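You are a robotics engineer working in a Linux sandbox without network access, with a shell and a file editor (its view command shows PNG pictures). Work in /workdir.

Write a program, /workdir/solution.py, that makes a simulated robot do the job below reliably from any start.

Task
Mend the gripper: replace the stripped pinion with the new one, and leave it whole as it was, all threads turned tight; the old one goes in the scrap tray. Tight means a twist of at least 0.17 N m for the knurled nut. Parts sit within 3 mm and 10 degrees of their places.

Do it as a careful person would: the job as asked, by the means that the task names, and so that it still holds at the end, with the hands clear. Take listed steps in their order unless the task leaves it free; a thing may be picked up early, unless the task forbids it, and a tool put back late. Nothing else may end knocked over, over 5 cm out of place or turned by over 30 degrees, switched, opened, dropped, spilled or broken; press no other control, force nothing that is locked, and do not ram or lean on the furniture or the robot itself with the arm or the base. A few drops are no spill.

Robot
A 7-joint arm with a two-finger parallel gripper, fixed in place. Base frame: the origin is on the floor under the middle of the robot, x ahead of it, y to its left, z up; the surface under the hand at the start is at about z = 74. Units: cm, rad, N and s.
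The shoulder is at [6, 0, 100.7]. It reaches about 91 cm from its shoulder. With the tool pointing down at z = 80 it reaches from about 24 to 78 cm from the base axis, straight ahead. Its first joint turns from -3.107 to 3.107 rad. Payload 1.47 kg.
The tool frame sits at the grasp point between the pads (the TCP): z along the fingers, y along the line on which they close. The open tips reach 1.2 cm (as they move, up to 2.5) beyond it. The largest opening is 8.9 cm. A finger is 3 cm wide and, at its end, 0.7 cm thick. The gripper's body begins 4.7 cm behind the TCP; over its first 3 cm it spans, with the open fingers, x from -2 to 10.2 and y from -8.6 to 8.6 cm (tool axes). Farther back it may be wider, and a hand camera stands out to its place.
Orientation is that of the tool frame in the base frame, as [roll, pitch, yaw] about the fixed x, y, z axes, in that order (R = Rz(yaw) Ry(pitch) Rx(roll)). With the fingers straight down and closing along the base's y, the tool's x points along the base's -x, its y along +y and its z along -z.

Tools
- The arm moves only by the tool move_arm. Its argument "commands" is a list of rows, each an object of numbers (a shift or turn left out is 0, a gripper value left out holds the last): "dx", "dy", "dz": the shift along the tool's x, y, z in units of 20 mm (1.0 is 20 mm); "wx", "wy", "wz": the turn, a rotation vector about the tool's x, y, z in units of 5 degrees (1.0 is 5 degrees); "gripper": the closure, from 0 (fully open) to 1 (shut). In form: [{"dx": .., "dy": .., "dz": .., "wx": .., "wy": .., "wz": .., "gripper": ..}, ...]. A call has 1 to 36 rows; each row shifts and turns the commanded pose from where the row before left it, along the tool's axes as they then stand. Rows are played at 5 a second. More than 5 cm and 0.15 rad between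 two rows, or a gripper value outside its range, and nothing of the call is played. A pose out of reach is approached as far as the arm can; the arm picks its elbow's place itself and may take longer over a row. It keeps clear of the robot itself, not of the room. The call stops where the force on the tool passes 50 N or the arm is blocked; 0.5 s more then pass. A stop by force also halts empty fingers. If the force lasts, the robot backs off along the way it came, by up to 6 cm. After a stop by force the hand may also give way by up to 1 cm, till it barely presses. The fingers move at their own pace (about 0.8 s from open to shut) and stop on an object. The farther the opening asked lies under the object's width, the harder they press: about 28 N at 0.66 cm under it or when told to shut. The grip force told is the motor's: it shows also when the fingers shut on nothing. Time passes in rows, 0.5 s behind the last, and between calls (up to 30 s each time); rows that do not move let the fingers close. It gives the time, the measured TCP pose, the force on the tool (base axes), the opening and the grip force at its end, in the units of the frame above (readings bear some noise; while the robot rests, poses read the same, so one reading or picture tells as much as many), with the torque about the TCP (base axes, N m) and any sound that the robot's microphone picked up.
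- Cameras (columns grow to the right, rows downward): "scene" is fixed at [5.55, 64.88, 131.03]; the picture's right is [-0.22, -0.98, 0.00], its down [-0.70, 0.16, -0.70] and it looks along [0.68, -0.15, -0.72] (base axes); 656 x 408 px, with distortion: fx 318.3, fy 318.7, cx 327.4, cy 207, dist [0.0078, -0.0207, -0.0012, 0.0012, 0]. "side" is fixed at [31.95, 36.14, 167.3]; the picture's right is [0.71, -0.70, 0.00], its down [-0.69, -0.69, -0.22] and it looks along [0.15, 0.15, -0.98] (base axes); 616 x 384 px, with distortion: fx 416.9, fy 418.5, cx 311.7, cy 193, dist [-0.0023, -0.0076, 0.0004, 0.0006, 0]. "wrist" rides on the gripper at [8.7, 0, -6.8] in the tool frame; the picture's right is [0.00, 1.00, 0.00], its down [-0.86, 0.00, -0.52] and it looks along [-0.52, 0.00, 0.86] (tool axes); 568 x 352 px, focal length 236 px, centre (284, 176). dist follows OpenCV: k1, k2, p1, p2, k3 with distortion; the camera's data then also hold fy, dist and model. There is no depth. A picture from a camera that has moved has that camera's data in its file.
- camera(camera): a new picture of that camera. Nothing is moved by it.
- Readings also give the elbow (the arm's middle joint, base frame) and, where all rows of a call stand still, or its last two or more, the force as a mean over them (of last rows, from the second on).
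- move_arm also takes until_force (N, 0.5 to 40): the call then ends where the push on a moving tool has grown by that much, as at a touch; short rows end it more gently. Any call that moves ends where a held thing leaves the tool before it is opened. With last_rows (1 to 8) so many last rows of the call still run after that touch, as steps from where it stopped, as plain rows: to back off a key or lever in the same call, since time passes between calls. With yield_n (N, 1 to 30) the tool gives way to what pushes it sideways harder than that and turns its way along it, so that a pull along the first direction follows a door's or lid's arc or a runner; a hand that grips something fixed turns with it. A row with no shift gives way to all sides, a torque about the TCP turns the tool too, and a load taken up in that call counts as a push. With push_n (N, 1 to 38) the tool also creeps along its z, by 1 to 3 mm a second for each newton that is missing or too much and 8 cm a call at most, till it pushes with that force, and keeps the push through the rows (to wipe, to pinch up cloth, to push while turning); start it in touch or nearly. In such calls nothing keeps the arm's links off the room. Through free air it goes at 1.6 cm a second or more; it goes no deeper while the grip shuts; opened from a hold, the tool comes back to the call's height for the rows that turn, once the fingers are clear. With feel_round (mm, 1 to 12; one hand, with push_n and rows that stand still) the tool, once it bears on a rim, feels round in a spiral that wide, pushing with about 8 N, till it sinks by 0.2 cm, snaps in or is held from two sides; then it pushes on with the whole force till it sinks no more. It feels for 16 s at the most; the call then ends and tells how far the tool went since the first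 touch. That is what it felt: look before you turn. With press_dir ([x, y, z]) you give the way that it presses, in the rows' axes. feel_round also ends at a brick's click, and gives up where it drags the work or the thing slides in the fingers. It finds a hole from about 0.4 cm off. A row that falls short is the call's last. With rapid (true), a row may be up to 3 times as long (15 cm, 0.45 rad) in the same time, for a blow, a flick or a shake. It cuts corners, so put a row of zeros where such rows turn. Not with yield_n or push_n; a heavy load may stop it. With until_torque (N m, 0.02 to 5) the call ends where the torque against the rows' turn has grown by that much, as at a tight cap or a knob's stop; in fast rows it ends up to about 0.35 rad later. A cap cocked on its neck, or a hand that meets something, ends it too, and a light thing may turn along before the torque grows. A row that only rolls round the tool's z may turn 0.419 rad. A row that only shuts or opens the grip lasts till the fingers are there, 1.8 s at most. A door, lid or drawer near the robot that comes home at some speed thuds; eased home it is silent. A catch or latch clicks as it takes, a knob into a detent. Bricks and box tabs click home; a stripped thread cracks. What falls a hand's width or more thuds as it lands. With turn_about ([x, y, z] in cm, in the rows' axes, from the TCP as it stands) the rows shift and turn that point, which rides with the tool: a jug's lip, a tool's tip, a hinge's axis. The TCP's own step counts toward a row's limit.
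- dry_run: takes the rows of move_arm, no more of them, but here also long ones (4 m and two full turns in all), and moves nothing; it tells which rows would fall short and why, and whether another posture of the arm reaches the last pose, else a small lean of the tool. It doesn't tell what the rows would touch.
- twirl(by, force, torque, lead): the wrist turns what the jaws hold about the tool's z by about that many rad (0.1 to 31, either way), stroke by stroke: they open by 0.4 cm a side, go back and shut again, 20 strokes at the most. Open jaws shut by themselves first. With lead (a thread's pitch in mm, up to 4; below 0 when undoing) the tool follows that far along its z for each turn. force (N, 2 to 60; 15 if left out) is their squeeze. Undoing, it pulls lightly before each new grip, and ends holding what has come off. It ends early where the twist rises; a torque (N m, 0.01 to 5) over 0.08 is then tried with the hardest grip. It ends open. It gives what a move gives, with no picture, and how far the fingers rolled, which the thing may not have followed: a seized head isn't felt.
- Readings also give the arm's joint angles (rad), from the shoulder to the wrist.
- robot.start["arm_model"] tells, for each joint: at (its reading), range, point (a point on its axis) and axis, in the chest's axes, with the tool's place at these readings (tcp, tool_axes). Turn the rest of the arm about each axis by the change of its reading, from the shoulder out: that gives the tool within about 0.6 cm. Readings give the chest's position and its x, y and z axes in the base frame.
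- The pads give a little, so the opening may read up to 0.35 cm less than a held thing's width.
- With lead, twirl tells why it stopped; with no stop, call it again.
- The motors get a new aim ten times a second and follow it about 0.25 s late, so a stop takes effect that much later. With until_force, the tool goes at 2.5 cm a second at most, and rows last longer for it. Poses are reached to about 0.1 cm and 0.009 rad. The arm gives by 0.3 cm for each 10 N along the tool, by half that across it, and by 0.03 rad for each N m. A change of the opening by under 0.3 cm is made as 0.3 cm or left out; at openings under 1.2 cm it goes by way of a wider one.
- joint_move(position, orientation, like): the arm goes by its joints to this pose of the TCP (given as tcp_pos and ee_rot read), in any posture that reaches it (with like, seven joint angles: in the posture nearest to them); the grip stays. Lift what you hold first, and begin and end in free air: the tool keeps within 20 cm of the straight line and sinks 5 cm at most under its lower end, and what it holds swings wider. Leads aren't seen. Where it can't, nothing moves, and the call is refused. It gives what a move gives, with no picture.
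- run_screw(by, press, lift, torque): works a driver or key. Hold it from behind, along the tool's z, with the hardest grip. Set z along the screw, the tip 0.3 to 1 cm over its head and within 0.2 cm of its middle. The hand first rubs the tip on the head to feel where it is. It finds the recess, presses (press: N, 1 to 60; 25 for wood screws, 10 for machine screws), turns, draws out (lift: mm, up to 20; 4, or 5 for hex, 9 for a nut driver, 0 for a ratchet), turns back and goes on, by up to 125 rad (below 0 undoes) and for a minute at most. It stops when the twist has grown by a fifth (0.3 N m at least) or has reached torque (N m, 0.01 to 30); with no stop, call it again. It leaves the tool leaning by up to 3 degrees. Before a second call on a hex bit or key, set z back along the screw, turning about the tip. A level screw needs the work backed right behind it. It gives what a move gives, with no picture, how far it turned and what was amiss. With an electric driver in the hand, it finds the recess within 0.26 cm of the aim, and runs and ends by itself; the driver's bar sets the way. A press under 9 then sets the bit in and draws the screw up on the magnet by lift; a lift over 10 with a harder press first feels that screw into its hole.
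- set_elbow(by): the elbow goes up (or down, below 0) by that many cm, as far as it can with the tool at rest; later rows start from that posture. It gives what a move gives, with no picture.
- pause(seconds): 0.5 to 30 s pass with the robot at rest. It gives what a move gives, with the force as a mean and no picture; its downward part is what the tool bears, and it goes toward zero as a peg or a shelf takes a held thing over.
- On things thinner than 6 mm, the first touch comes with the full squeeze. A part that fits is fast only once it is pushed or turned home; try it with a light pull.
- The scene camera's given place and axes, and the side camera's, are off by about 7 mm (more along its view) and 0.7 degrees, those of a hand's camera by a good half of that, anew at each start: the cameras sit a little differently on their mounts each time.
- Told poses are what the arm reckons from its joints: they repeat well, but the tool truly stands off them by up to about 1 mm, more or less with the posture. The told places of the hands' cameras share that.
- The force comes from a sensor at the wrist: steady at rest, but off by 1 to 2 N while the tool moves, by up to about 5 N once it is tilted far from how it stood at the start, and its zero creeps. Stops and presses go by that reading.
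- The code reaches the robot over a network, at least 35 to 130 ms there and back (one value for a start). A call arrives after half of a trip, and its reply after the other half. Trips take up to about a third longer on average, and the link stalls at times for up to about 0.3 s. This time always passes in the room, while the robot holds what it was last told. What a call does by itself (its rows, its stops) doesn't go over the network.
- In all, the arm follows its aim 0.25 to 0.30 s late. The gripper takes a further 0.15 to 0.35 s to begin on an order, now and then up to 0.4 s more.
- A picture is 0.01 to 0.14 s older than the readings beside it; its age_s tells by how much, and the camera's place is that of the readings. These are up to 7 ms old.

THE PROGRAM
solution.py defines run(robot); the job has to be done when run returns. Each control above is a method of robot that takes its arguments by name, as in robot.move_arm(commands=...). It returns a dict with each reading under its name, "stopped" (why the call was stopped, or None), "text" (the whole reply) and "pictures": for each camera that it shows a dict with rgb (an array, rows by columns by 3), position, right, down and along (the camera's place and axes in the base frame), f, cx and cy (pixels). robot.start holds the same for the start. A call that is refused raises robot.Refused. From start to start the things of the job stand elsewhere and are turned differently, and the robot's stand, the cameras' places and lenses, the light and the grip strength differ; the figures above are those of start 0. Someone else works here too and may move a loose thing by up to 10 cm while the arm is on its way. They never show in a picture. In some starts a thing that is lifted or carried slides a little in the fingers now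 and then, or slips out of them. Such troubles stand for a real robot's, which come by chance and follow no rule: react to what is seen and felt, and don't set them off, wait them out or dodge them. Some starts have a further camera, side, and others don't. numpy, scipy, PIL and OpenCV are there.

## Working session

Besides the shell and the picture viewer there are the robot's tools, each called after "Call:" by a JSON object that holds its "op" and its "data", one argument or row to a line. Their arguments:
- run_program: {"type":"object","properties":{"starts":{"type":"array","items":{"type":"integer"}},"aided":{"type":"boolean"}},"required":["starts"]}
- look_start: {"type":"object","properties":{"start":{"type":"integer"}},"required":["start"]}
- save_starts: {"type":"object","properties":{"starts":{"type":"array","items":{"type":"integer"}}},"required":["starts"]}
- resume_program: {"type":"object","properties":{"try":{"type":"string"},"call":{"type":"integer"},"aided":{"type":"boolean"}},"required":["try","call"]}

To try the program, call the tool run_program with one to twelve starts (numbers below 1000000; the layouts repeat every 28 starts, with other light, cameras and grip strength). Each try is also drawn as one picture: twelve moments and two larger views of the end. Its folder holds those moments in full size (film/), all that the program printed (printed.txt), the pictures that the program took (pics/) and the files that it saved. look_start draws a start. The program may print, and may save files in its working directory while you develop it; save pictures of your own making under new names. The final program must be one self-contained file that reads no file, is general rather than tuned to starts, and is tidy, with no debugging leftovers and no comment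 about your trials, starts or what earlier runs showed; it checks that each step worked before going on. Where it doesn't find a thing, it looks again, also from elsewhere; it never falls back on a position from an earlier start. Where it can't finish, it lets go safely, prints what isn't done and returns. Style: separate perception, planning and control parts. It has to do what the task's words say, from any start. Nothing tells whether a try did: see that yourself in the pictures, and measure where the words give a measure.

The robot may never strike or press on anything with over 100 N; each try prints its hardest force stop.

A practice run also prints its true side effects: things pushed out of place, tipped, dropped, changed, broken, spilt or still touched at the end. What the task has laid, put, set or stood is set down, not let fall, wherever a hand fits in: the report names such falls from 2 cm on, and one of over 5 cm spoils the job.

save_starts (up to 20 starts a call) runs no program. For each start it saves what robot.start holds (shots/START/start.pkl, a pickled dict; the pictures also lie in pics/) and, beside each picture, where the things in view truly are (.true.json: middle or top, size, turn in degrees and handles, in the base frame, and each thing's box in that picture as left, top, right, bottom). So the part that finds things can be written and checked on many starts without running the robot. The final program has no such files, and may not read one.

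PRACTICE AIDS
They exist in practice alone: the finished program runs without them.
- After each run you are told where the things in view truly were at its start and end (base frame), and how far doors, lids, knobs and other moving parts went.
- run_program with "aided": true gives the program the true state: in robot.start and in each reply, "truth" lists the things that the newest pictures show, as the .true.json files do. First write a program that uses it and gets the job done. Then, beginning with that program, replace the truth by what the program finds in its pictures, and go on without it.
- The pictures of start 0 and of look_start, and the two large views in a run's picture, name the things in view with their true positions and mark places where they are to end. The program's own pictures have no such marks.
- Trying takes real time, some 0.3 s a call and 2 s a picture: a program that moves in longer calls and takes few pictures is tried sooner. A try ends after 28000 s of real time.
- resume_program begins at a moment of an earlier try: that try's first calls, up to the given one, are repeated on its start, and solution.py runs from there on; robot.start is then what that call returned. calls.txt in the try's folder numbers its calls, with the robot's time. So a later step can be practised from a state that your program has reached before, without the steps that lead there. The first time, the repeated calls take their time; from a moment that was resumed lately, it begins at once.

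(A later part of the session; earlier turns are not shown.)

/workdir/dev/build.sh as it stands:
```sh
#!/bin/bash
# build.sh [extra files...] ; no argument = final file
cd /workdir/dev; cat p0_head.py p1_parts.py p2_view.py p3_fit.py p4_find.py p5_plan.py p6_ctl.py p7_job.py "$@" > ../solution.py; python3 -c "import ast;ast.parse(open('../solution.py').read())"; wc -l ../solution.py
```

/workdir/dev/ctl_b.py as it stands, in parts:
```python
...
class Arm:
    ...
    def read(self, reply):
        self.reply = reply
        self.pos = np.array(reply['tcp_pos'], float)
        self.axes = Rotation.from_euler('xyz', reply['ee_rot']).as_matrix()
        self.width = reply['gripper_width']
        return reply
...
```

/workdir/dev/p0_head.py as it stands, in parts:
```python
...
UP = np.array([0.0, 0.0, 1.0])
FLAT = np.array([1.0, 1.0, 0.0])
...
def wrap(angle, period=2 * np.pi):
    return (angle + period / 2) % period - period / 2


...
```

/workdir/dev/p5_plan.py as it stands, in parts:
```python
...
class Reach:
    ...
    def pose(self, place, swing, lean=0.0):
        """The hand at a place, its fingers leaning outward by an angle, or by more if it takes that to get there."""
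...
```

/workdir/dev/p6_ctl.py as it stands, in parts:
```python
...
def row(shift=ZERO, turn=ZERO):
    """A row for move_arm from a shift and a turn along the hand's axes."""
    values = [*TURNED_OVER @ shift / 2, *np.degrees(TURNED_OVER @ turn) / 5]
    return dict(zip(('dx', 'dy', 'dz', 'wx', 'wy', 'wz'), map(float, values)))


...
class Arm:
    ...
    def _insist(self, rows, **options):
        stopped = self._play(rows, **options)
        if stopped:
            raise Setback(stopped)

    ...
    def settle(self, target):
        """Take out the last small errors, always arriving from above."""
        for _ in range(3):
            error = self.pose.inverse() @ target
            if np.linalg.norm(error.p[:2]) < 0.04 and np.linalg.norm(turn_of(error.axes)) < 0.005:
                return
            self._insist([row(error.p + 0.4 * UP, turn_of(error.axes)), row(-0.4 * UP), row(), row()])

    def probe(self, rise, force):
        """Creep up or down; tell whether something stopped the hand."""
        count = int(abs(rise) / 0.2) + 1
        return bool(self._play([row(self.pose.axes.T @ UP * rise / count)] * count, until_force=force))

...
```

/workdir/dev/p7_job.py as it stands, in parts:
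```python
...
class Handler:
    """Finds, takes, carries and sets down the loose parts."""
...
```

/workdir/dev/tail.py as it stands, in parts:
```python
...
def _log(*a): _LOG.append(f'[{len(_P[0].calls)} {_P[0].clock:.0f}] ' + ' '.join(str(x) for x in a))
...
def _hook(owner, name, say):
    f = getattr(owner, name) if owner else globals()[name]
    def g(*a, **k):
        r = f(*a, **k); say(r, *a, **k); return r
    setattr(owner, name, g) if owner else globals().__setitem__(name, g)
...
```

```bash
cd /workdir/dev && cat p5_plan.py p6_ctl.py
```

```text
# ============================================================== planning
# The hand's swing is its yaw less the direction from the shoulder to the hand.

CARRY = 11.0        # height of the TCP over the table: what it holds clears the studs
OUTLOOK = 31.0      # height for wide views, over the tallest things
HOVER = 2.3         # over a grasp: the finger tips clear the part
MOST_SWING = 2.6
MOST_LEAN = 1.13    # beyond this the wrist would come down on the table
SWINGS = (1.6, -1.6, 2.3, -2.3, 0.8, -0.8, 0.0)


class Reach:
    """Which poses the arm can take."""

    HAND_LENGTH, WRIST_OFFSET, ARM_LENGTH = 24.7, 7.6, 63.8

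    def __init__(self, shoulder):
        self.shoulder = shoulder

    def azimuth(self, place):
        return np.arctan2(*(place - self.shoulder)[1::-1])

    def swing(self, hand):
        return wrap(hand.yaw - self.azimuth(hand.p))

    def reaches(self, hand):
        up = hand.axes[:, 2]
        wrist = hand.p + self.HAND_LENGTH * up - self.shoulder
        aside = wrist - (wrist @ up) * up
        return np.linalg.norm(wrist - self.WRIST_OFFSET * aside / np.linalg.norm(aside)) <= self.ARM_LENGTH

    def pose(self, place, swing, lean=0.0):
        """The hand at a place, its fingers leaning outward by an angle, or by more if it takes that to get there."""
        azimuth = self.azimuth(place)
        level = spin((azimuth + np.clip(swing, -MOST_SWING, MOST_SWING)) * UP)
        for angle in np.arange(lean, MOST_LEAN + 0.02, 0.02):
            hand = Pose(place, spin(angle * along(azimuth - np.pi / 2)) @ level)
            if self.reaches(hand):
                break
        return hand


class Planner:
    """Chooses poses for the hand, by a map of how high things stand on the table."""

    TALL = 30.0     # anything unknown

    def __init__(self, scene, reach, views):
        self.scene, self.reach = scene, reach
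        self.grid = Grid(at(scene.body.pose.p, scene.table), 50)
        places = self.grid.places
        mat, seen = np.array([view.colour_at('mat', places) for view in views]).swapaxes(0, 1)
        covered = (seen * mat).max(0) < 0.5
        self.bare = ~covered & ((seen * (1 - mat)).max(0) < 0.5)
        self.fixed = np.where(covered, self.TALL, 0.0)
        table_top = cv2.erode(self.grid.footprint(places[self.bare]), disc(3)) > 0
        self.fixed[~table_top & (apart(places, reach.shoulder) < apart(scene.body.pose.p, reach.shoulder))] = 0.0
        for thing, height in ((scene.new_pinion, 0.0), (scene.tray, TRAY.height), (scene.body, BODY_TOP)):
            self.fixed[covered & (apart(places, thing.pose.p) < thing.part.radius + 2)] = height

    def heights(self, but):
        heights = self.fixed.copy()
        for thing in self.scene.loose_things(but):
            for solid in thing.part.solids:
                points = thing.pose(solid)
                under = self.grid.footprint(points) > 0
                heights[under] = np.maximum(heights[under], points[:, 2].max() - self.scene.table)
        return heights

    def clearest(self, hands, opening, item):
        """The first of some poses among those in which the hand keeps farthest from everything but an item."""
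        heights = self.heights(item)
        margins = [(cv2.dilate(heights, disc(margin / Grid.CELL)), weight)
                   for margin, weight in ((0.0, 30), (0.8, 5), (2.0, 1))]
        outside = hand_points(opening)

        def nearness(hand):
            points = hand(outside)
            columns, rows = np.clip(self.grid.cells(points), 0, len(heights) - 1).T
            return sum(weight * np.sum(points[:, 2] - self.scene.table < grown[rows, columns])
                       for grown, weight in margins)

        return min(hands, key=nearness)

    def hanging(self, place, swing, lean=0.0):
        """A pose of the hand at a place that it can also take at carrying height."""
        return Pose(place, self.reach.pose(at(place, self.scene.table + CARRY), swing, lean).axes)

    def viewpoints(self, item, place):
        """Two poses for close views of a place from different sides."""
        above = at(place, self.scene.table + CARRY + 3)
        return [self.clearest([self.reach.pose(above, side * swing) for swing in (1.6, 2.0, 1.1, 2.4)], WIDEST, item)
                for side in (1, -1)]

    def opening_for(self, item):
        return (item.part.grip_width if item.upright else 2 * item.part.radius) + 1.6

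    def grasp(self, item, swing=None):
        """The pose of the hand for taking an item."""
        hands = self._grasps_upright(item, swing) if item.upright else self._grasps_lying(item)
        return self.clearest(hands, self.opening_for(item), item)

    def _grasps_upright(self, item, swing):
        pinch = item.pose((item.part.grip_height - 1.8) * UP)
        swings = SWINGS
        if swing is not None:
            swings = [swing]
        elif item.part.oblong:
            swing = wrap(item.pose.yaw + np.pi / 2 - self.reach.azimuth(pinch))
            swings = [swing if abs(swing) < MOST_SWING else wrap(swing + np.pi)]
        elif self.hanging(pinch, 0.0).lean > 0.01:
            swings = (MOST_SWING, -MOST_SWING, 0.0)
        for swing in swings:
            hand = self.hanging(pinch, swing)
            yield Pose(hand(1.8 * UP) + 1.5 * np.sin(hand.lean) * UP, hand.axes)

    def _grasps_lying(self, item):
        """With the part's top toward the hand's x, so that leaning the hand outward stands it up."""
        middle, top = item.pose(item.part.middle), item.pose.axes[:, 2]
        swings = [wrap(np.arctan2(top[1], top[0]) - self.reach.azimuth(middle))] if top[2] > -0.9 else SWINGS
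        floor = item.pose(item.part.points)[:, 2].min()
        for pitch in (0.38, 0.2, 0.0):
            for swing in swings:
                hand = self.hanging(middle, swing) @ Pose(ZERO, spin([0, pitch, 0]))
                hand = Pose(hand([0.5, 0, 1.5]), hand.axes)
                hand = hand.shifted((floor + 0.3 - hand(hand_points(2.0))[:, 2].min()) * UP)
                if pitch == 0.0 or self.reach.reaches(hand.shifted(CARRY * UP)):
                    yield hand

    def setting_down(self, item, grip, place, swing, lean=0.0):
        """The pose of the hand in which it, or the item that it holds, first touches a level place."""
        hand = self.hanging(place, swing, lean)
        lowest = hand(np.vstack([grip(item.part.points), hand_points(item.part.grip_width)]))[:, 2].min()
        return hand.shifted(place - at((hand @ grip)(item.part.middle), lowest))

    def parking(self, item, grip):
        """The pose of the hand for setting an item down on the bare mat, as nearly upright as can be."""
        lean, swings = 0.0, SWINGS
        if grip.lean > 0.04:
            lean, swings = min(grip.lean, MOST_LEAN), [-np.arctan2(grip.axes[1, 2], grip.axes[0, 2] + 0.01)]
        places = self.grid.places
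        room = Grid.CELL * cv2.distanceTransform(np.uint8(self.bare & (self.heights(item) == 0)), cv2.DIST_L2, 5)
        distance = apart(places, self.reach.shoulder)
        cost = (apart(places, self.scene.body.pose.p) + 20 * np.maximum(max(item.part.radius + 1, 4.4) - room, 0)
                + 1000 * ((distance < 36 + 18 * np.sin(lean)) | (distance > 68 + 6 * np.sin(lean))))[::4, ::4].ravel()
        best = [k for k in np.argsort(cost)[:60] if cost[k] < cost.min() + 12]
        hands = [self.setting_down(item, grip, place, swing, lean)
                 for place in places[::4, ::4].reshape(-1, 3)[best] for swing in swings]
        return self.clearest(hands, item.part.grip_width + 1.6, item)

    def scrapping(self, item, grip):
        """The pose of the hand for setting an item down in the tray."""
        place = self.scene.tray.pose(TRAY_FLOOR * UP)
        if self.hanging(place, 0.0).lean > 0.01:
            place = place - along(self.reach.azimuth(place))
        hands = [self.setting_down(item, grip, place, swing) for swing in (2.3, -2.3, *SWINGS)]
        return self.clearest(hands, item.part.grip_width + 1.6, self.scene.tray)

    def fitting(self, item, grip, seat):
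        """The pose of the hand that puts an item on a seat, with the camera square to the body."""
        turn = self.scene.body.pose.yaw + np.pi / 2 - (seat @ grip.inverse()).yaw
        if item.part.period:
            turn -= wrap(turn, item.part.period)
        return seat.turned(turn) @ grip.inverse()


# =============================================================== control

class Setback(Exception):
    """A step did not work out."""


def row(shift=ZERO, turn=ZERO):
    """A row for move_arm from a shift and a turn along the hand's axes."""
    values = [*TURNED_OVER @ shift / 2, *np.degrees(TURNED_OVER @ turn) / 5]
    return dict(zip(('dx', 'dy', 'dz', 'wx', 'wy', 'wz'), map(float, values)))


def closure(opening):
    return {'gripper': float(np.clip(1 - opening / WIDEST, 0, 1))}


def rolling(angle, step=0.4):
    count = int(np.ceil(abs(angle) / step - 1e-9))
    return [row(turn=angle / count * UP) for _ in range(count)]


class Arm:
    """The robot's arm, hand and wrist camera."""

    def __init__(self, robot):
        self.robot = robot
        self.reach = Reach(np.add(robot.start['chest position'], robot.start['arm_model']['point'][0]))
        self._note(robot.start)
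        self.mount = self.pose.inverse() @ told_camera(robot.start['pictures']['wrist'])

    def _note(self, reply):
        axes = Rotation.from_euler('xyz', reply['ee_rot']).as_matrix()
        self.pose = Pose(np.array(reply['tcp_pos'], float), axes @ TURNED_OVER)
        self.opening = reply['gripper_width']
        last_joint = reply['joint angles'][6]
        self.swing = wrap(self.reach.swing(self.pose) + last_joint) - last_joint
        return reply['stopped']

    def _call(self, control, **arguments):
        """Returns why the call was stopped, if it was."""
        try:
            return self._note(control(**arguments))
        except self.robot.Refused as refusal:
            raise Setback(f'the robot refused: {refusal}') from refusal

    def _play(self, rows, **options):
        for first in range(0, len(rows), 36):
            stopped = self._call(self.robot.move_arm, commands=rows[first:first + 36], **options)
            if stopped:
                return stopped
        return None

    def _insist(self, rows, **options):
        stopped = self._play(rows, **options)
        if stopped:
            raise Setback(stopped)

    def look(self):
        return View(self.robot.camera(camera='wrist')['pictures']['wrist'], self.pose, self.mount, self.opening)

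    def grip(self, opening):
        self._play([closure(opening)])

    def go(self, target, opening=None, guard=None):
        """Move in a straight line; with a guard, slowly and only until that force is met."""
        start = self.pose
        first = self.reach.azimuth(start.p) + self.swing
        turn = self.reach.azimuth(target.p) + self.reach.swing(target) - first
        shift, tilt = target.p - start.p, target.tilt - start.tilt
        count = int(max(np.linalg.norm(shift) / (0.5 if guard else 3), (abs(turn) + np.linalg.norm(tilt)) / 0.14)) + 1
        way = [Pose(start.p + t * shift, spin(start.tilt + t * tilt) @ spin((first + t * turn) * UP))
               for t in np.linspace(0, 1, count + 1)]
        steps = [a.inverse() @ b for a, b in zip(way, way[1:])]
        rows = [row(step.p, turn_of(step.axes)) for step in steps] + [row()]
        if opening is not None:
            rows[0].update(closure(opening))
        self._insist(rows, **({'until_force': guard} if guard else {}))
        if np.linalg.norm(self.pose.p - target.p) > 1.5:
            raise Setback('the arm fell short')

    def settle(self, target):
        """Take out the last small errors, always arriving from above."""
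        for _ in range(3):
            error = self.pose.inverse() @ target
            if np.linalg.norm(error.p[:2]) < 0.04 and np.linalg.norm(turn_of(error.axes)) < 0.005:
                return
            self._insist([row(error.p + 0.4 * UP, turn_of(error.axes)), row(-0.4 * UP), row(), row()])

    def probe(self, rise, force):
        """Creep up or down; tell whether something stopped the hand."""
        count = int(abs(rise) / 0.2) + 1
        return bool(self._play([row(self.pose.axes.T @ UP * rise / count)] * count, until_force=force))

    def feel_for_hole(self):
        self._play([row()] * 10, push_n=6, feel_round=3)

    def rock(self, angle):
        """Turn to and fro under a light push."""
        self._play(rolling(angle, 0.03) + rolling(-2 * angle, 0.03) + rolling(angle, 0.03), push_n=4)

    def twist(self, angle, torque=None):
        """Shut the fingers and turn, gently at first; tell whether a torque stopped the turn."""
        start = np.copysign(0.4, angle)
        rows = [closure(0)] + rolling(start, 0.1) + rolling(angle - start)
        return bool(self._play(rows, **({'until_torque': torque} if torque else {})))

    def wind_back(self, angle, opening, rise):
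        self._insist([closure(opening)] + rolling(angle) + [row(rise * UP)])

    def comes_free(self):
        """Pull lightly on what the fingers hold; go back if it is fast."""
        height = self.pose.p[2]
        if not self.probe(0.5, 4):
            return True
        self._insist([row((height - self.pose.p[2]) * UP), row()])
        return False

    def twirl_tight(self, torque):
        """Run a thread home; tell whether the twist reached a torque."""
        for _ in range(4):
            stopped = self._call(self.robot.twirl, by=20, force=20, lead=10 * THREAD_PITCH, torque=torque)
            if stopped:
                return 'torque asked' in stopped
        return False
```

```bash
cd /workdir/dev && cat p7_job.py tail.py x1.py
```

```text
# =============================================================== the job

ATTEMPTS = 5
STROKE = 4.0        # one turn of the wrist on a nut
STROKE_RISE = STROKE / (2 * np.pi) * THREAD_PITCH
TIGHT = 0.25        # N m; a margin over the 0.17 asked for


class Hopeless(Exception):
    """The job cannot be finished."""


def rise_to(arm, height, opening=None):
    if arm.pose.p[2] < height - 0.5 or opening is not None:
        place = at(arm.pose.p, max(height, arm.pose.p[2]))
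        straight_up = Pose(place, arm.pose.axes)
        arm.go(straight_up if arm.reach.reaches(straight_up) else arm.reach.pose(place, arm.swing), opening)


def look_round(arm, place, table):
    """Three wide views of a place, each from another side."""
    rise_to(arm, table + OUTLOOK)
    shoulder = arm.reach.shoulder
    distance = np.clip(apart(place, shoulder) - 6, 36, 62)
    above = at(shoulder + distance * along(arm.reach.azimuth(place)), table + OUTLOOK)
    views = []
    for swing in np.copysign(2.0, arm.swing) * np.array([1, 0, -1]):
        arm.go(arm.reach.pose(above, swing))
        views.append(arm.look())
    return views


class Survey:
    """Finds the gripper, and measures the wrist camera's mount and the table's height on it."""

    def __init__(self, arm):
        self.arm = arm

    def carry_out(self):
        """Returns the scene and the wide views of it."""
        for guess in self._guesses():
            views = look_round(self.arm, guess, TABLE_Z)
            for cover, overlap in find_covers(views, guess, 12)[:1]:
                if overlap > 0.7:
                    return self._measure(views, cover), views
        raise Hopeless('the gripper was not found')

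    def _guesses(self):
        """Where the cover may be: by the first pictures, then by a sweep of the wrist camera."""
        arm, shoulder = self.arm, self.arm.reach.shoulder
        views = [View(picture, arm.pose, arm.mount, arm.opening) if name == 'wrist' else View(picture)
                 for name, picture in arm.robot.start['pictures'].items()]
        yield from self._covers_in(views)
        for azimuth in (0.9, 0.3, -0.3, -0.9, -1.5, 1.5):
            yield from self._covers_in(look_round(arm, shoulder + 55 * along(azimuth), TABLE_Z))

    def _covers_in(self, views):
        shoulder = self.arm.reach.shoulder
        found = sorted((f for view in views for f in find_covers([view], shoulder, 85)), key=lambda f: -f[1])
        return [pose.p for pose, _ in found if 30 < apart(pose.p, shoulder) < 80][:3]

    def _measure(self, wide_views, cover):
        arm = self.arm
        views, side = list(wide_views), np.sign(arm.swing)
        for swing, height in ((2, 18), (0, 18), (-2, 18), (-2, CARRY), (-0.7, CARRY), (0.7, CARRY), (2, CARRY)):
            arm.go(arm.reach.pose(at(cover.p, TABLE_Z + height), side * swing))
            views.append(arm.look())
        mount, cover, agreeing = calibrate(views, arm.mount, cover)
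        if agreeing < 0.6:
            raise Hopeless('the cover could not be measured')
        if abs(wrap(cover.yaw + np.pi / 2 - arm.reach.azimuth(cover.p))) > np.pi / 2:
            cover = cover.turned(np.pi)
        error = (self._touch(cover) - cover(PINION_SEAT)[2] - OLD_PINION.height) * UP
        arm.mount = mount.shifted(error)
        for view in wide_views:
            view.camera = view.hand @ arm.mount
        return Scene(TABLE_Z + error[2], cover.shifted(error))

    def _touch(self, cover):
        """The height of the hub that stands out of the cover."""
        arm = self.arm
        arm.grip(0)
        arm.go(Pose(at(cover.p, TABLE_Z + CARRY - 1), cover.turned(np.pi / 2).axes), guard=6)
        if not arm.probe(-3, 3):
            raise Hopeless('the gripper was not felt where it was seen')
        height = arm.pose.p[2] - finger_reach(0.0)
        rise_to(arm, TABLE_Z + CARRY)
        return height


class Handler:
    """Finds, takes, carries and sets down the loose parts."""

    def __init__(self, arm, scene, views):
        self.arm, self.scene = arm, scene
        self.held = self.grip = self.held_width = None
        for item in (scene.tray, scene.new_pinion):
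            for pose in scene.guesses(views, item)[:1]:
                item.seen_at(pose)
        self.planner = Planner(scene, arm.reach, views)

    # ---- getting about

    def travel(self, target, opening=None):
        """Go over a pose at carrying height; wide turns are made over the body, where there is room."""
        arm, body = self.arm, self.scene.body.pose.p
        height = max(target.p[2], self.scene.table + CARRY)
        rise_to(arm, self.scene.table + CARRY)
        swing = arm.reach.swing(target)
        if abs(swing - arm.swing) > 0.6 or arm.pose.p[2] > height + 5:
            if apart(arm.pose.p, body) > 7:
                arm.go(arm.reach.pose(at(body, arm.pose.p[2]), arm.swing))
            if apart(target.p, body) > 7:
                arm.go(arm.reach.pose(at(body, height), swing))
        arm.go(Pose(at(target.p, height), target.axes), opening)
        self.check_held()

    def look(self):
        view = self.arm.look()
        if self.held:
            view.hide(self.held.part.solids, self.arm.pose @ self.grip)
        return view

    def stays(self, item, tolerance):
        """Look whether an item is still where it was."""
        before = item.pose.p
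        return self.scene.track(self.look(), item) and apart(item.pose.p, before) < tolerance

    def search(self, item):
        """Look for a lost item: round where it was last, then round the body and to either side of it."""
        arm, scene = self.arm, self.scene
        print(f'Looking for the {item.part.name}.')
        rise_to(arm, scene.table + CARRY)
        if not self.held:
            arm.grip(WIDEST)
        body = scene.body.pose.p
        aside = 22 * along(arm.reach.azimuth(body) + np.pi / 2)
        for place in (item.pose.p, body, body + aside, body - aside):
            self.travel(arm.reach.pose(body, arm.swing))
            for guess in scene.guesses(look_round(arm, place, scene.table), item)[:3]:
                if not item.part.stances:
                    return item.seen_at(guess)
                if self._inspect(item, guess):
                    return None
        raise Hopeless(f'the {item.part.name} was not found')

    def _inspect(self, item, guess):
        views = []
        for hand in self.planner.viewpoints(item, guess.p):
            self.travel(hand)
            views.append(self.look())
        return self.scene.identify(views, item, guess)

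    def home_in(self, item, plan, hover, tolerance, opening=None):
        """Bring the hand just over the pose that a plan gives for an item, following the item if it is moved."""
        for _ in range(ATTEMPTS):
            if item.lost:
                self.search(item)
            relative = item.pose.inverse() @ plan()
            self.travel(item.pose @ relative, opening and self.planner.opening_for(item))
            if self.stays(item, 1.0):
                self.arm.go((item.pose @ relative).shifted(hover * UP), guard=8)
                if self.stays(item, tolerance):
                    return item.pose @ relative
        raise Setback(f'the {item.part.name} could not be followed')

    # ---- taking and leaving

    def reach_round(self, item, swing=None):
        """Put the open fingers round an item."""
        for _ in range(ATTEMPTS):
            hand = self.home_in(item, lambda: self.planner.grasp(item, swing), HOVER, 0.3, opening=True)
            self.arm.settle(hand.shifted(HOVER * UP))
            self.arm.go(hand, guard=6)
            if self.stays(item, 0.3):
                return
        raise Setback(f'the {item.part.name} did not stay between the fingers')

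    def pick(self, item):
        arm = self.arm
        self.reach_round(item)
        grip = arm.pose.inverse() @ item.pose
        arm.grip(0)
        if arm.opening < 1.0 or item.upright and abs(arm.opening - item.part.grip_width) > 0.4:
            item.lost = True
            raise Setback(f'the fingers missed the {item.part.name}')
        self.hold(item, grip.shifted([0, -grip(item.part.middle)[1], 0]))
        if arm.probe(2.5, 8):
            self.check_held()
            self.let_go()
            item.lost = True
            raise Setback(f'the {item.part.name} is caught on something')

    def hold(self, item, grip):
        self.held, self.grip, self.held_width = item, grip, self.arm.opening

    def check_held(self):
        item = self.held
        if item:
            item.pose = self.arm.pose @ self.grip
            if abs(self.arm.opening - self.held_width) > 0.6:
                self.held, item.lost = None, True
                raise Setback(f'the {item.part.name} slipped out of the fingers')

    def check_grip(self, view):
        """Measure how the held item sits in the fingers."""
        pose, sound = find_held(view, self.held.part, view.hand @ self.grip)
        if not sound:
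            raise Setback(f'the {self.held.part.name} has shifted in the fingers')
        self.grip = view.hand.inverse() @ pose

    def let_go(self):
        self.arm.grip(self.held_width + 1.6)
        self.held = None

    def set_down(self, hand, level):
        """Lower the held item until it touches, let go, and see where it stands."""
        arm, item = self.arm, self.held
        arm.go(hand.shifted(2 * UP), guard=6)
        touched = arm.probe(-3, 3)
        self.check_held()
        if not touched:
            raise Setback(f'nothing was felt under the {item.part.name}')
        self.let_go()
        tumbles = item.pose.lean > 0.3
        item.pose = Pose.level(at(item.pose.p, level), item.pose.yaw)
        arm.go(arm.pose.shifted(4 * UP), guard=8)
        if tumbles or not self.stays(item, 1.0):
            self.search(item)

    def park(self, item):
        """Set the held item down on the mat."""
        hand = self.planner.parking(item, self.grip)
        self.travel(hand)
        self.set_down(hand, self.scene.table)

    def recover(self):
        """After a setback, get the hand out of the way with whatever it still holds."""
        try:
            self.check_held()
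        except Setback as setback:
            print(f'Also, {setback}.')
        if not self.held:
            self.arm.grip(min(max(self.arm.opening + 1.6, 3.2), WIDEST))
        rise_to(self.arm, self.scene.table + CARRY)


class Repair:
    """The steps of the repair."""

    def __init__(self, arm):
        scene, views = Survey(arm).carry_out()
        self.arm, self.scene = arm, scene
        self.handler = Handler(arm, scene, views)
        self.planner = self.handler.planner

    def steps(self):
        scene, park = self.scene, self.handler.park
        return [('take off the first nut', scene.nuts[0], park),
                ('take off the second nut', scene.nuts[1], park),
                ('take off the cover', scene.cover, park),
                ('put the stripped pinion in the scrap tray', scene.old_pinion, self.scrap),
                ('fit the new pinion', scene.new_pinion, self.fit_pinion),
                ('put the cover back', scene.cover, self.fit_cover),
                ('screw the first nut tight', scene.nuts[0], self.fit_nut),
                ('screw the second nut tight', scene.nuts[1], self.fit_nut)]

    def move(self, item, put):
        """Take an item and put it somewhere; after a setback, start again with a fresh grip."""
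        for _ in range(ATTEMPTS):
            try:
                if self.handler.held:
                    self.handler.park(item)
                self.take(item)
                return put(item)
            except Setback as setback:
                print(f'Trying again: {setback}.')
                self.handler.recover()
        raise Hopeless(f'too many setbacks with the {item.part.name}')

    def take(self, item):
        """Get an item into the hand, upright; one that lies or is far off is first stood up close by."""
        handler = self.handler
        for _ in range(ATTEMPTS):
            if item.lost:
                handler.search(item)
            if self.scene.stud_under(item) is None:
                handler.pick(item)
            else:
                self.unscrew(item)
            if handler.grip.lean < 0.04:
                return
            handler.park(item)
        raise Setback(f'the {item.part.name} would not stand up')

    def unscrew(self, nut):
        arm = self.arm
        left = self.scene.stud_under(nut)[2] + THREAD_LENGTH - nut.pose.p[2]
        self.handler.reach_round(nut, swing=-STROKE / 2)
        for _ in range(16):
            if arm.twist(STROKE) or abs(arm.opening - NUT.grip_width) > 0.4:
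                break
            left -= STROKE_RISE
            if left < 0 and arm.comes_free():
                return self.handler.hold(nut, Pose.level(-NUT.grip_height * UP))
            arm.wind_back(-STROKE, NUT.grip_width + 1, STROKE_RISE if left > 0 else 0.0)
        nut.lost = True
        raise Setback('the nut did not come off')

    def scrap(self, pinion):
        handler, scene = self.handler, self.scene
        hand = handler.home_in(scene.tray, lambda: self.planner.scrapping(pinion, handler.grip), TRAY.height, 1.0)
        handler.set_down(hand, scene.table + TRAY_FLOOR)
        if not scene.track(handler.look(), scene.tray):
            handler.search(scene.tray)
        if not scene.over(scene.tray, pinion.pose(pinion.part.middle), -1.0):
            raise Setback('the stripped pinion is not in the tray')

    def fit_pinion(self, pinion):
        self.fit(pinion, self.scene.body, PINION_SEAT, depth=1.7)

    def fit_cover(self, cover):
        self.fit(cover, self.scene.body, ZERO, depth=1.9)

    def fit_nut(self, nut):
        seat = NUT_SEATS[self.scene.nuts.index(nut)]
        self.fit(nut, self.scene.cover, seat + THREAD_LENGTH * UP, depth=STUD_LENGTH - THREAD_LENGTH)
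        self.tighten(nut)
        self.confirm(nut, self.scene.cover, seat, tolerance=0.15)

    def fit(self, item, base, seat, depth):
        """Lower the held item to a seat on the body or the cover; it slides on over a depth."""
        arm, handler = self.arm, self.handler
        target = self.aim(item, base, seat)
        hand = self.planner.fitting(item, handler.grip, target)
        arm.go(hand.shifted((depth + 0.6) * UP), guard=6)
        arm.settle(hand.shifted((depth + 0.6) * UP))
        arm.probe(-(depth + 1.1), 4)
        for remedy in (arm.feel_for_hole, lambda: arm.rock(0.2), None):
            handler.check_held()
            if item.pose.p[2] < target.p[2] + 0.3:
                break
            if not remedy:
                raise Setback(f'the {item.part.name} did not go in')
            remedy()
        handler.let_go()
        self.confirm(item, base, seat, tolerance=0.25)

    def aim(self, item, base, seat):
        """Carry the held item over a seat, and measure both."""
        handler = self.handler
        for _ in range(ATTEMPTS):
            if base.lost:
                handler.search(base)
            before = base.pose.p
            handler.travel(self.planner.fitting(item, handler.grip, base.pose @ Pose.level(seat)))
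            view = self.arm.look()
            handler.check_grip(view)
            view.hide(item.part.solids, view.hand @ handler.grip)
            if self.scene.track(view, base) and apart(base.pose.p, before) < 1.0:
                self.scene.body.pose = base.pose
                return base.pose @ Pose.level(seat)
        raise Setback(f'the {base.part.name} could not be followed')

    def confirm(self, item, base, seat, tolerance):
        """Look from above whether an item sits on its seat; seen aslant, one that is too high seems aside."""
        handler, scene = self.handler, self.scene
        handler.travel(Pose(base.pose(seat), base.pose.turned(np.pi / 2).axes))
        view = handler.look()
        if item is not scene.cover:
            scene.track(view, base)
        item.pose = base.pose @ Pose.level(seat)
        if not scene.track(view, item) or apart(item.pose.p, base.pose(seat)) > tolerance + (item is scene.cover):
            item.lost = True
            raise Setback(f'the {item.part.name} does not sit on its seat')

    def tighten(self, nut):
        arm = self.arm
        self.handler.reach_round(nut, swing=STROKE / 2)
        for _ in range(int(THREAD_LENGTH / STROKE_RISE) - 1):
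            if arm.twist(-STROKE, torque=0.08):
                break
            arm.wind_back(STROKE, NUT.grip_width + 1, -STROKE_RISE)
        if not arm.twirl_tight(TIGHT):
            nut.lost = True
            raise Setback('the nut did not come tight')

    def withdraw(self):
        """Set down what is still held, and take the hand away."""
        handler = self.handler
        handler.recover()
        if handler.held:
            handler.park(handler.held)
        handler.travel(self.arm.reach.pose(self.scene.body.pose.p, self.arm.swing))
        rise_to(self.arm, self.scene.table + 22, WIDEST)


def run(robot):
    arm = Arm(robot)
    try:
        repair = Repair(arm)
    except (Hopeless, Setback) as trouble:
        print(f'Nothing is done: {trouble}.')
        return
    steps = repair.steps()
    try:
        while steps:
            repair.move(*steps[0][1:])
            print(f'Done: {steps.pop(0)[0]}.')
    except (Hopeless, Setback) as trouble:
        print(f'Giving up: {trouble}. Not done: {"; ".join(step[0] for step in steps)}.')
    try:
        repair.withdraw()
    except (Hopeless, Setback) as trouble:
        print(f'The hand could not be taken clear: {trouble}.')


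# ---- development only
import pickle, traceback, time, builtins
np.set_printoptions(precision=2, suppress=True, linewidth=250)
_LOG = []; _P = [None]
def _log(*a): _LOG.append(f'[{len(_P[0].calls)} {_P[0].clock:.0f}] ' + ' '.join(str(x) for x in a))
def print(*a):
    _log('PRINT', *a)
    if not str(a[0]).startswith('Done') or 'screw the second' in a[0]: builtins.print(f'[{len(_P[0].calls)}]', *a)
def _ps(p): return f'{p.p} yaw {np.degrees(p.yaw):.1f} lean {np.degrees(p.lean):.1f}'
_NAMES = {'new pinion': 'pinion', 'cover': 'gripper cover'}
def _tru(part, pose):
    L = [t for t in _P[0].truth or [] if t['name'] == _NAMES.get(part.name, part.name) and 'centre' in t]
    if not L or part is BODY: return ''
    c = pose(part.height / 2 * UP); t = min(L, key=lambda t: np.linalg.norm(t['centre'] - c))
    return f"| true-est {t['centre'] - c} yaw {t['yaw']} tilt {t['tilt']}"
class _Proxy:
    def __init__(s, robot): s._r = robot; s.start = robot.start; s.Refused = robot.Refused; s.calls = []; s.clock = 0; s.truth = None
    def __getattr__(s, name):
        def call(**kw):
            r = getattr(s._r, name)(**kw); s.calls.append((name, kw, r)); s.clock = r.get('clock', s.clock); s.truth = r.get('truth', s.truth)
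            if name != 'camera':
                o = {k: v for k, v in kw.items() if k != 'commands'}
                _log('   ', name, len(kw.get('commands', [])), o or '', r['tcp_pos'], 'q7', r['joint angles'][6], 'F', r['contact_force'], 'T', r['torque'][2], 'w', r['gripper_width'], r.get('fingers rolled', ''), (r['stopped'] or '')[:60], 'SHORT' if 'short' in r['text'] else '', [l for l in r['text'].split('\n') if 'sound' in l or 'hear' in l] or '')
            return r
        return call
def _hook(owner, name, say):
    f = getattr(owner, name) if owner else globals()[name]
    def g(*a, **k):
        r = f(*a, **k); say(r, *a, **k); return r
    setattr(owner, name, g) if owner else globals().__setitem__(name, g)
_Q = []
_hook(None, 'fit_edges', lambda r, *a, **k: _Q.append(f'e{r[1]:.2f}'))
_hook(None, 'fit_shape', lambda r, *a, **k: _Q.append(f's{r[1]:.2f}'))
def _q(): s = ' '.join(_Q[-14:]); _Q.clear(); return s
_hook(Scene, 'track', lambda r, s, v, it: _log('track', it.part.name, r, _ps(it.pose), _q(), _tru(it.part, it.pose)))
_hook(Scene, 'identify', lambda r, s, v, it, g: _log('identify', it.part.name, r, 'guess', g.p, _ps(it.pose), _q(), _tru(it.part, it.pose)))
_hook(Scene, 'guesses', lambda r, s, v, it: _log('guesses', it.part.name, [g.p for g in r], _q(), _tru(it.part, r[0] if r else it.pose)))
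_hook(None, 'find_held', lambda r, v, part, p: _log('held', part.name, r[1], 'd', v.hand.axes.T @ (r[0].p - p.p), _ps(r[0]), _q(), _tru(part, r[0])))
_hook(None, 'calibrate', lambda r, *a: _log('calibrate', r[0].p, _ps(r[1]), round(r[2], 2)))
_hook(Survey, '_touch', lambda r, *a: _log('touch', r))
_hook(Arm, 'feel_for_hole', lambda r, *a: print('felt'))
_hook(Arm, 'rock', lambda r, *a: print('rocked'))
_run = run
def run(robot):
    p = _P[0] = _Proxy(robot)
    try: _run(p)
    except Exception: print(traceback.format_exc()[-900:])
    finally:
        pickle.dump((p.start, p.calls), open('rec.pkl', 'wb')); open('log.txt', 'w').write('\n'.join(_LOG) + '\n')

def run(robot):
    arm = Arm(robot); rng = np.random.default_rng(int(arm.pose.p[0] * 100)); R = {}
    c = arm.reach.shoulder + 55 * along(arm.reach.azimuth(arm.pose.p)); c[2] = 106
    arm.go(Pose(at(arm.pose.p, 106), arm.pose.axes))
    TIP = -3 * UP
    def errs(t):
        e = t(TIP) - arm.pose(TIP); return e * FLAT, wrap(t.yaw - arm.pose.yaw)
    for k in range(32):
        m = 'ABCD'[k % 4]
        t = arm.reach.pose(c + rng.uniform(-6, 6, 3) * FLAT, rng.uniform(-1, 1))
        arm.go(t.shifted([.1, .1, 2.5])); arm.go(t.shifted(0.8 * UP), guard=6); seq = [np.linalg.norm(errs(t)[0])]
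        for i in range(4):
            e, y = errs(t); e = arm.pose.axes.T @ e
            if m == 'A':
                er = arm.pose.inverse() @ t.shifted(0.8 * UP); arm._insist([row(er.p + 0.4 * UP, turn_of(er.axes)), row(-0.4 * UP), row(), row()])
            if m == 'B': arm._insist([row(e + 0.4 * UP, y * UP), row(-0.4 * UP), row(), row()])
            if m == 'C': arm._insist([row(e - 0.2 * UP, y * UP), row()])
            if m == 'D': arm._insist([row(e, y * UP), row()])
            seq.append(np.linalg.norm(errs(t)[0]))
        y = errs(t)[1]; arm.probe(-0.7, 4)
        R.setdefault(m, []).append(seq + [np.linalg.norm(errs(t)[0]), abs(y) * 10, abs(errs(t)[1]) * 10, arm.pose.lean * 10])
    for m, a in R.items(): print(m, np.mean(a, 0).round(3), np.max(a, 0).round(3))
```

```bash
cd /workdir/dev && python3 - <<'E'
s=open('p6_ctl.py').read()
old=s[s.index('    def settle(self, target):'):s.index('    def probe(self')]
new='''    def settle(self, target):
        """Take out the last small errors in yaw and at the foot of a held part, always arriving from above."""
        foot = -3 * UP
        for _ in range(6):
            shift = self.pose.axes.T @ (FLAT * (target(foot) - self.pose(foot)))
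            turn = wrap(target.yaw - self.pose.yaw)
            if np.linalg.norm(shift) < 0.03 and abs(turn) < 0.006:
                return
            self._insist([row(shift + 0.4 * UP, turn * UP), row(-0.4 * UP), row(), row()])

'''
open('p6_ctl.py','w').write(s.replace(old,new))
s=open('tail.py').read()
s=s.replace("_run = run\n","""def _settled(r, a, t):
    _log('settled', 'tip err (hand axes)', np.round(a.pose.axes.T @ (t(-3 * UP) - a.pose(-3 * UP)), 3).tolist(), 'target foot', np.round(t(-3 * UP), 3).tolist(), 'yaw', round(float(t.yaw), 4))
_hook(Arm, 'settle', _settled)
_hook(Handler, 'let_go', lambda r, h: None)
_let_go = Handler.let_go
def _lg(h):
    _log('letgo', h.held.part.name, 'foot', np.round(h.arm.pose(-3 * UP), 3).tolist(), 'yaw', round(float(h.arm.pose.yaw), 4)); _let_go(h)
Handler.let_go = _lg
_run = run
""")
open('tail.py','w').write(s)
E
./build.sh tail.py
```

```text
1425 ../solution.py
```

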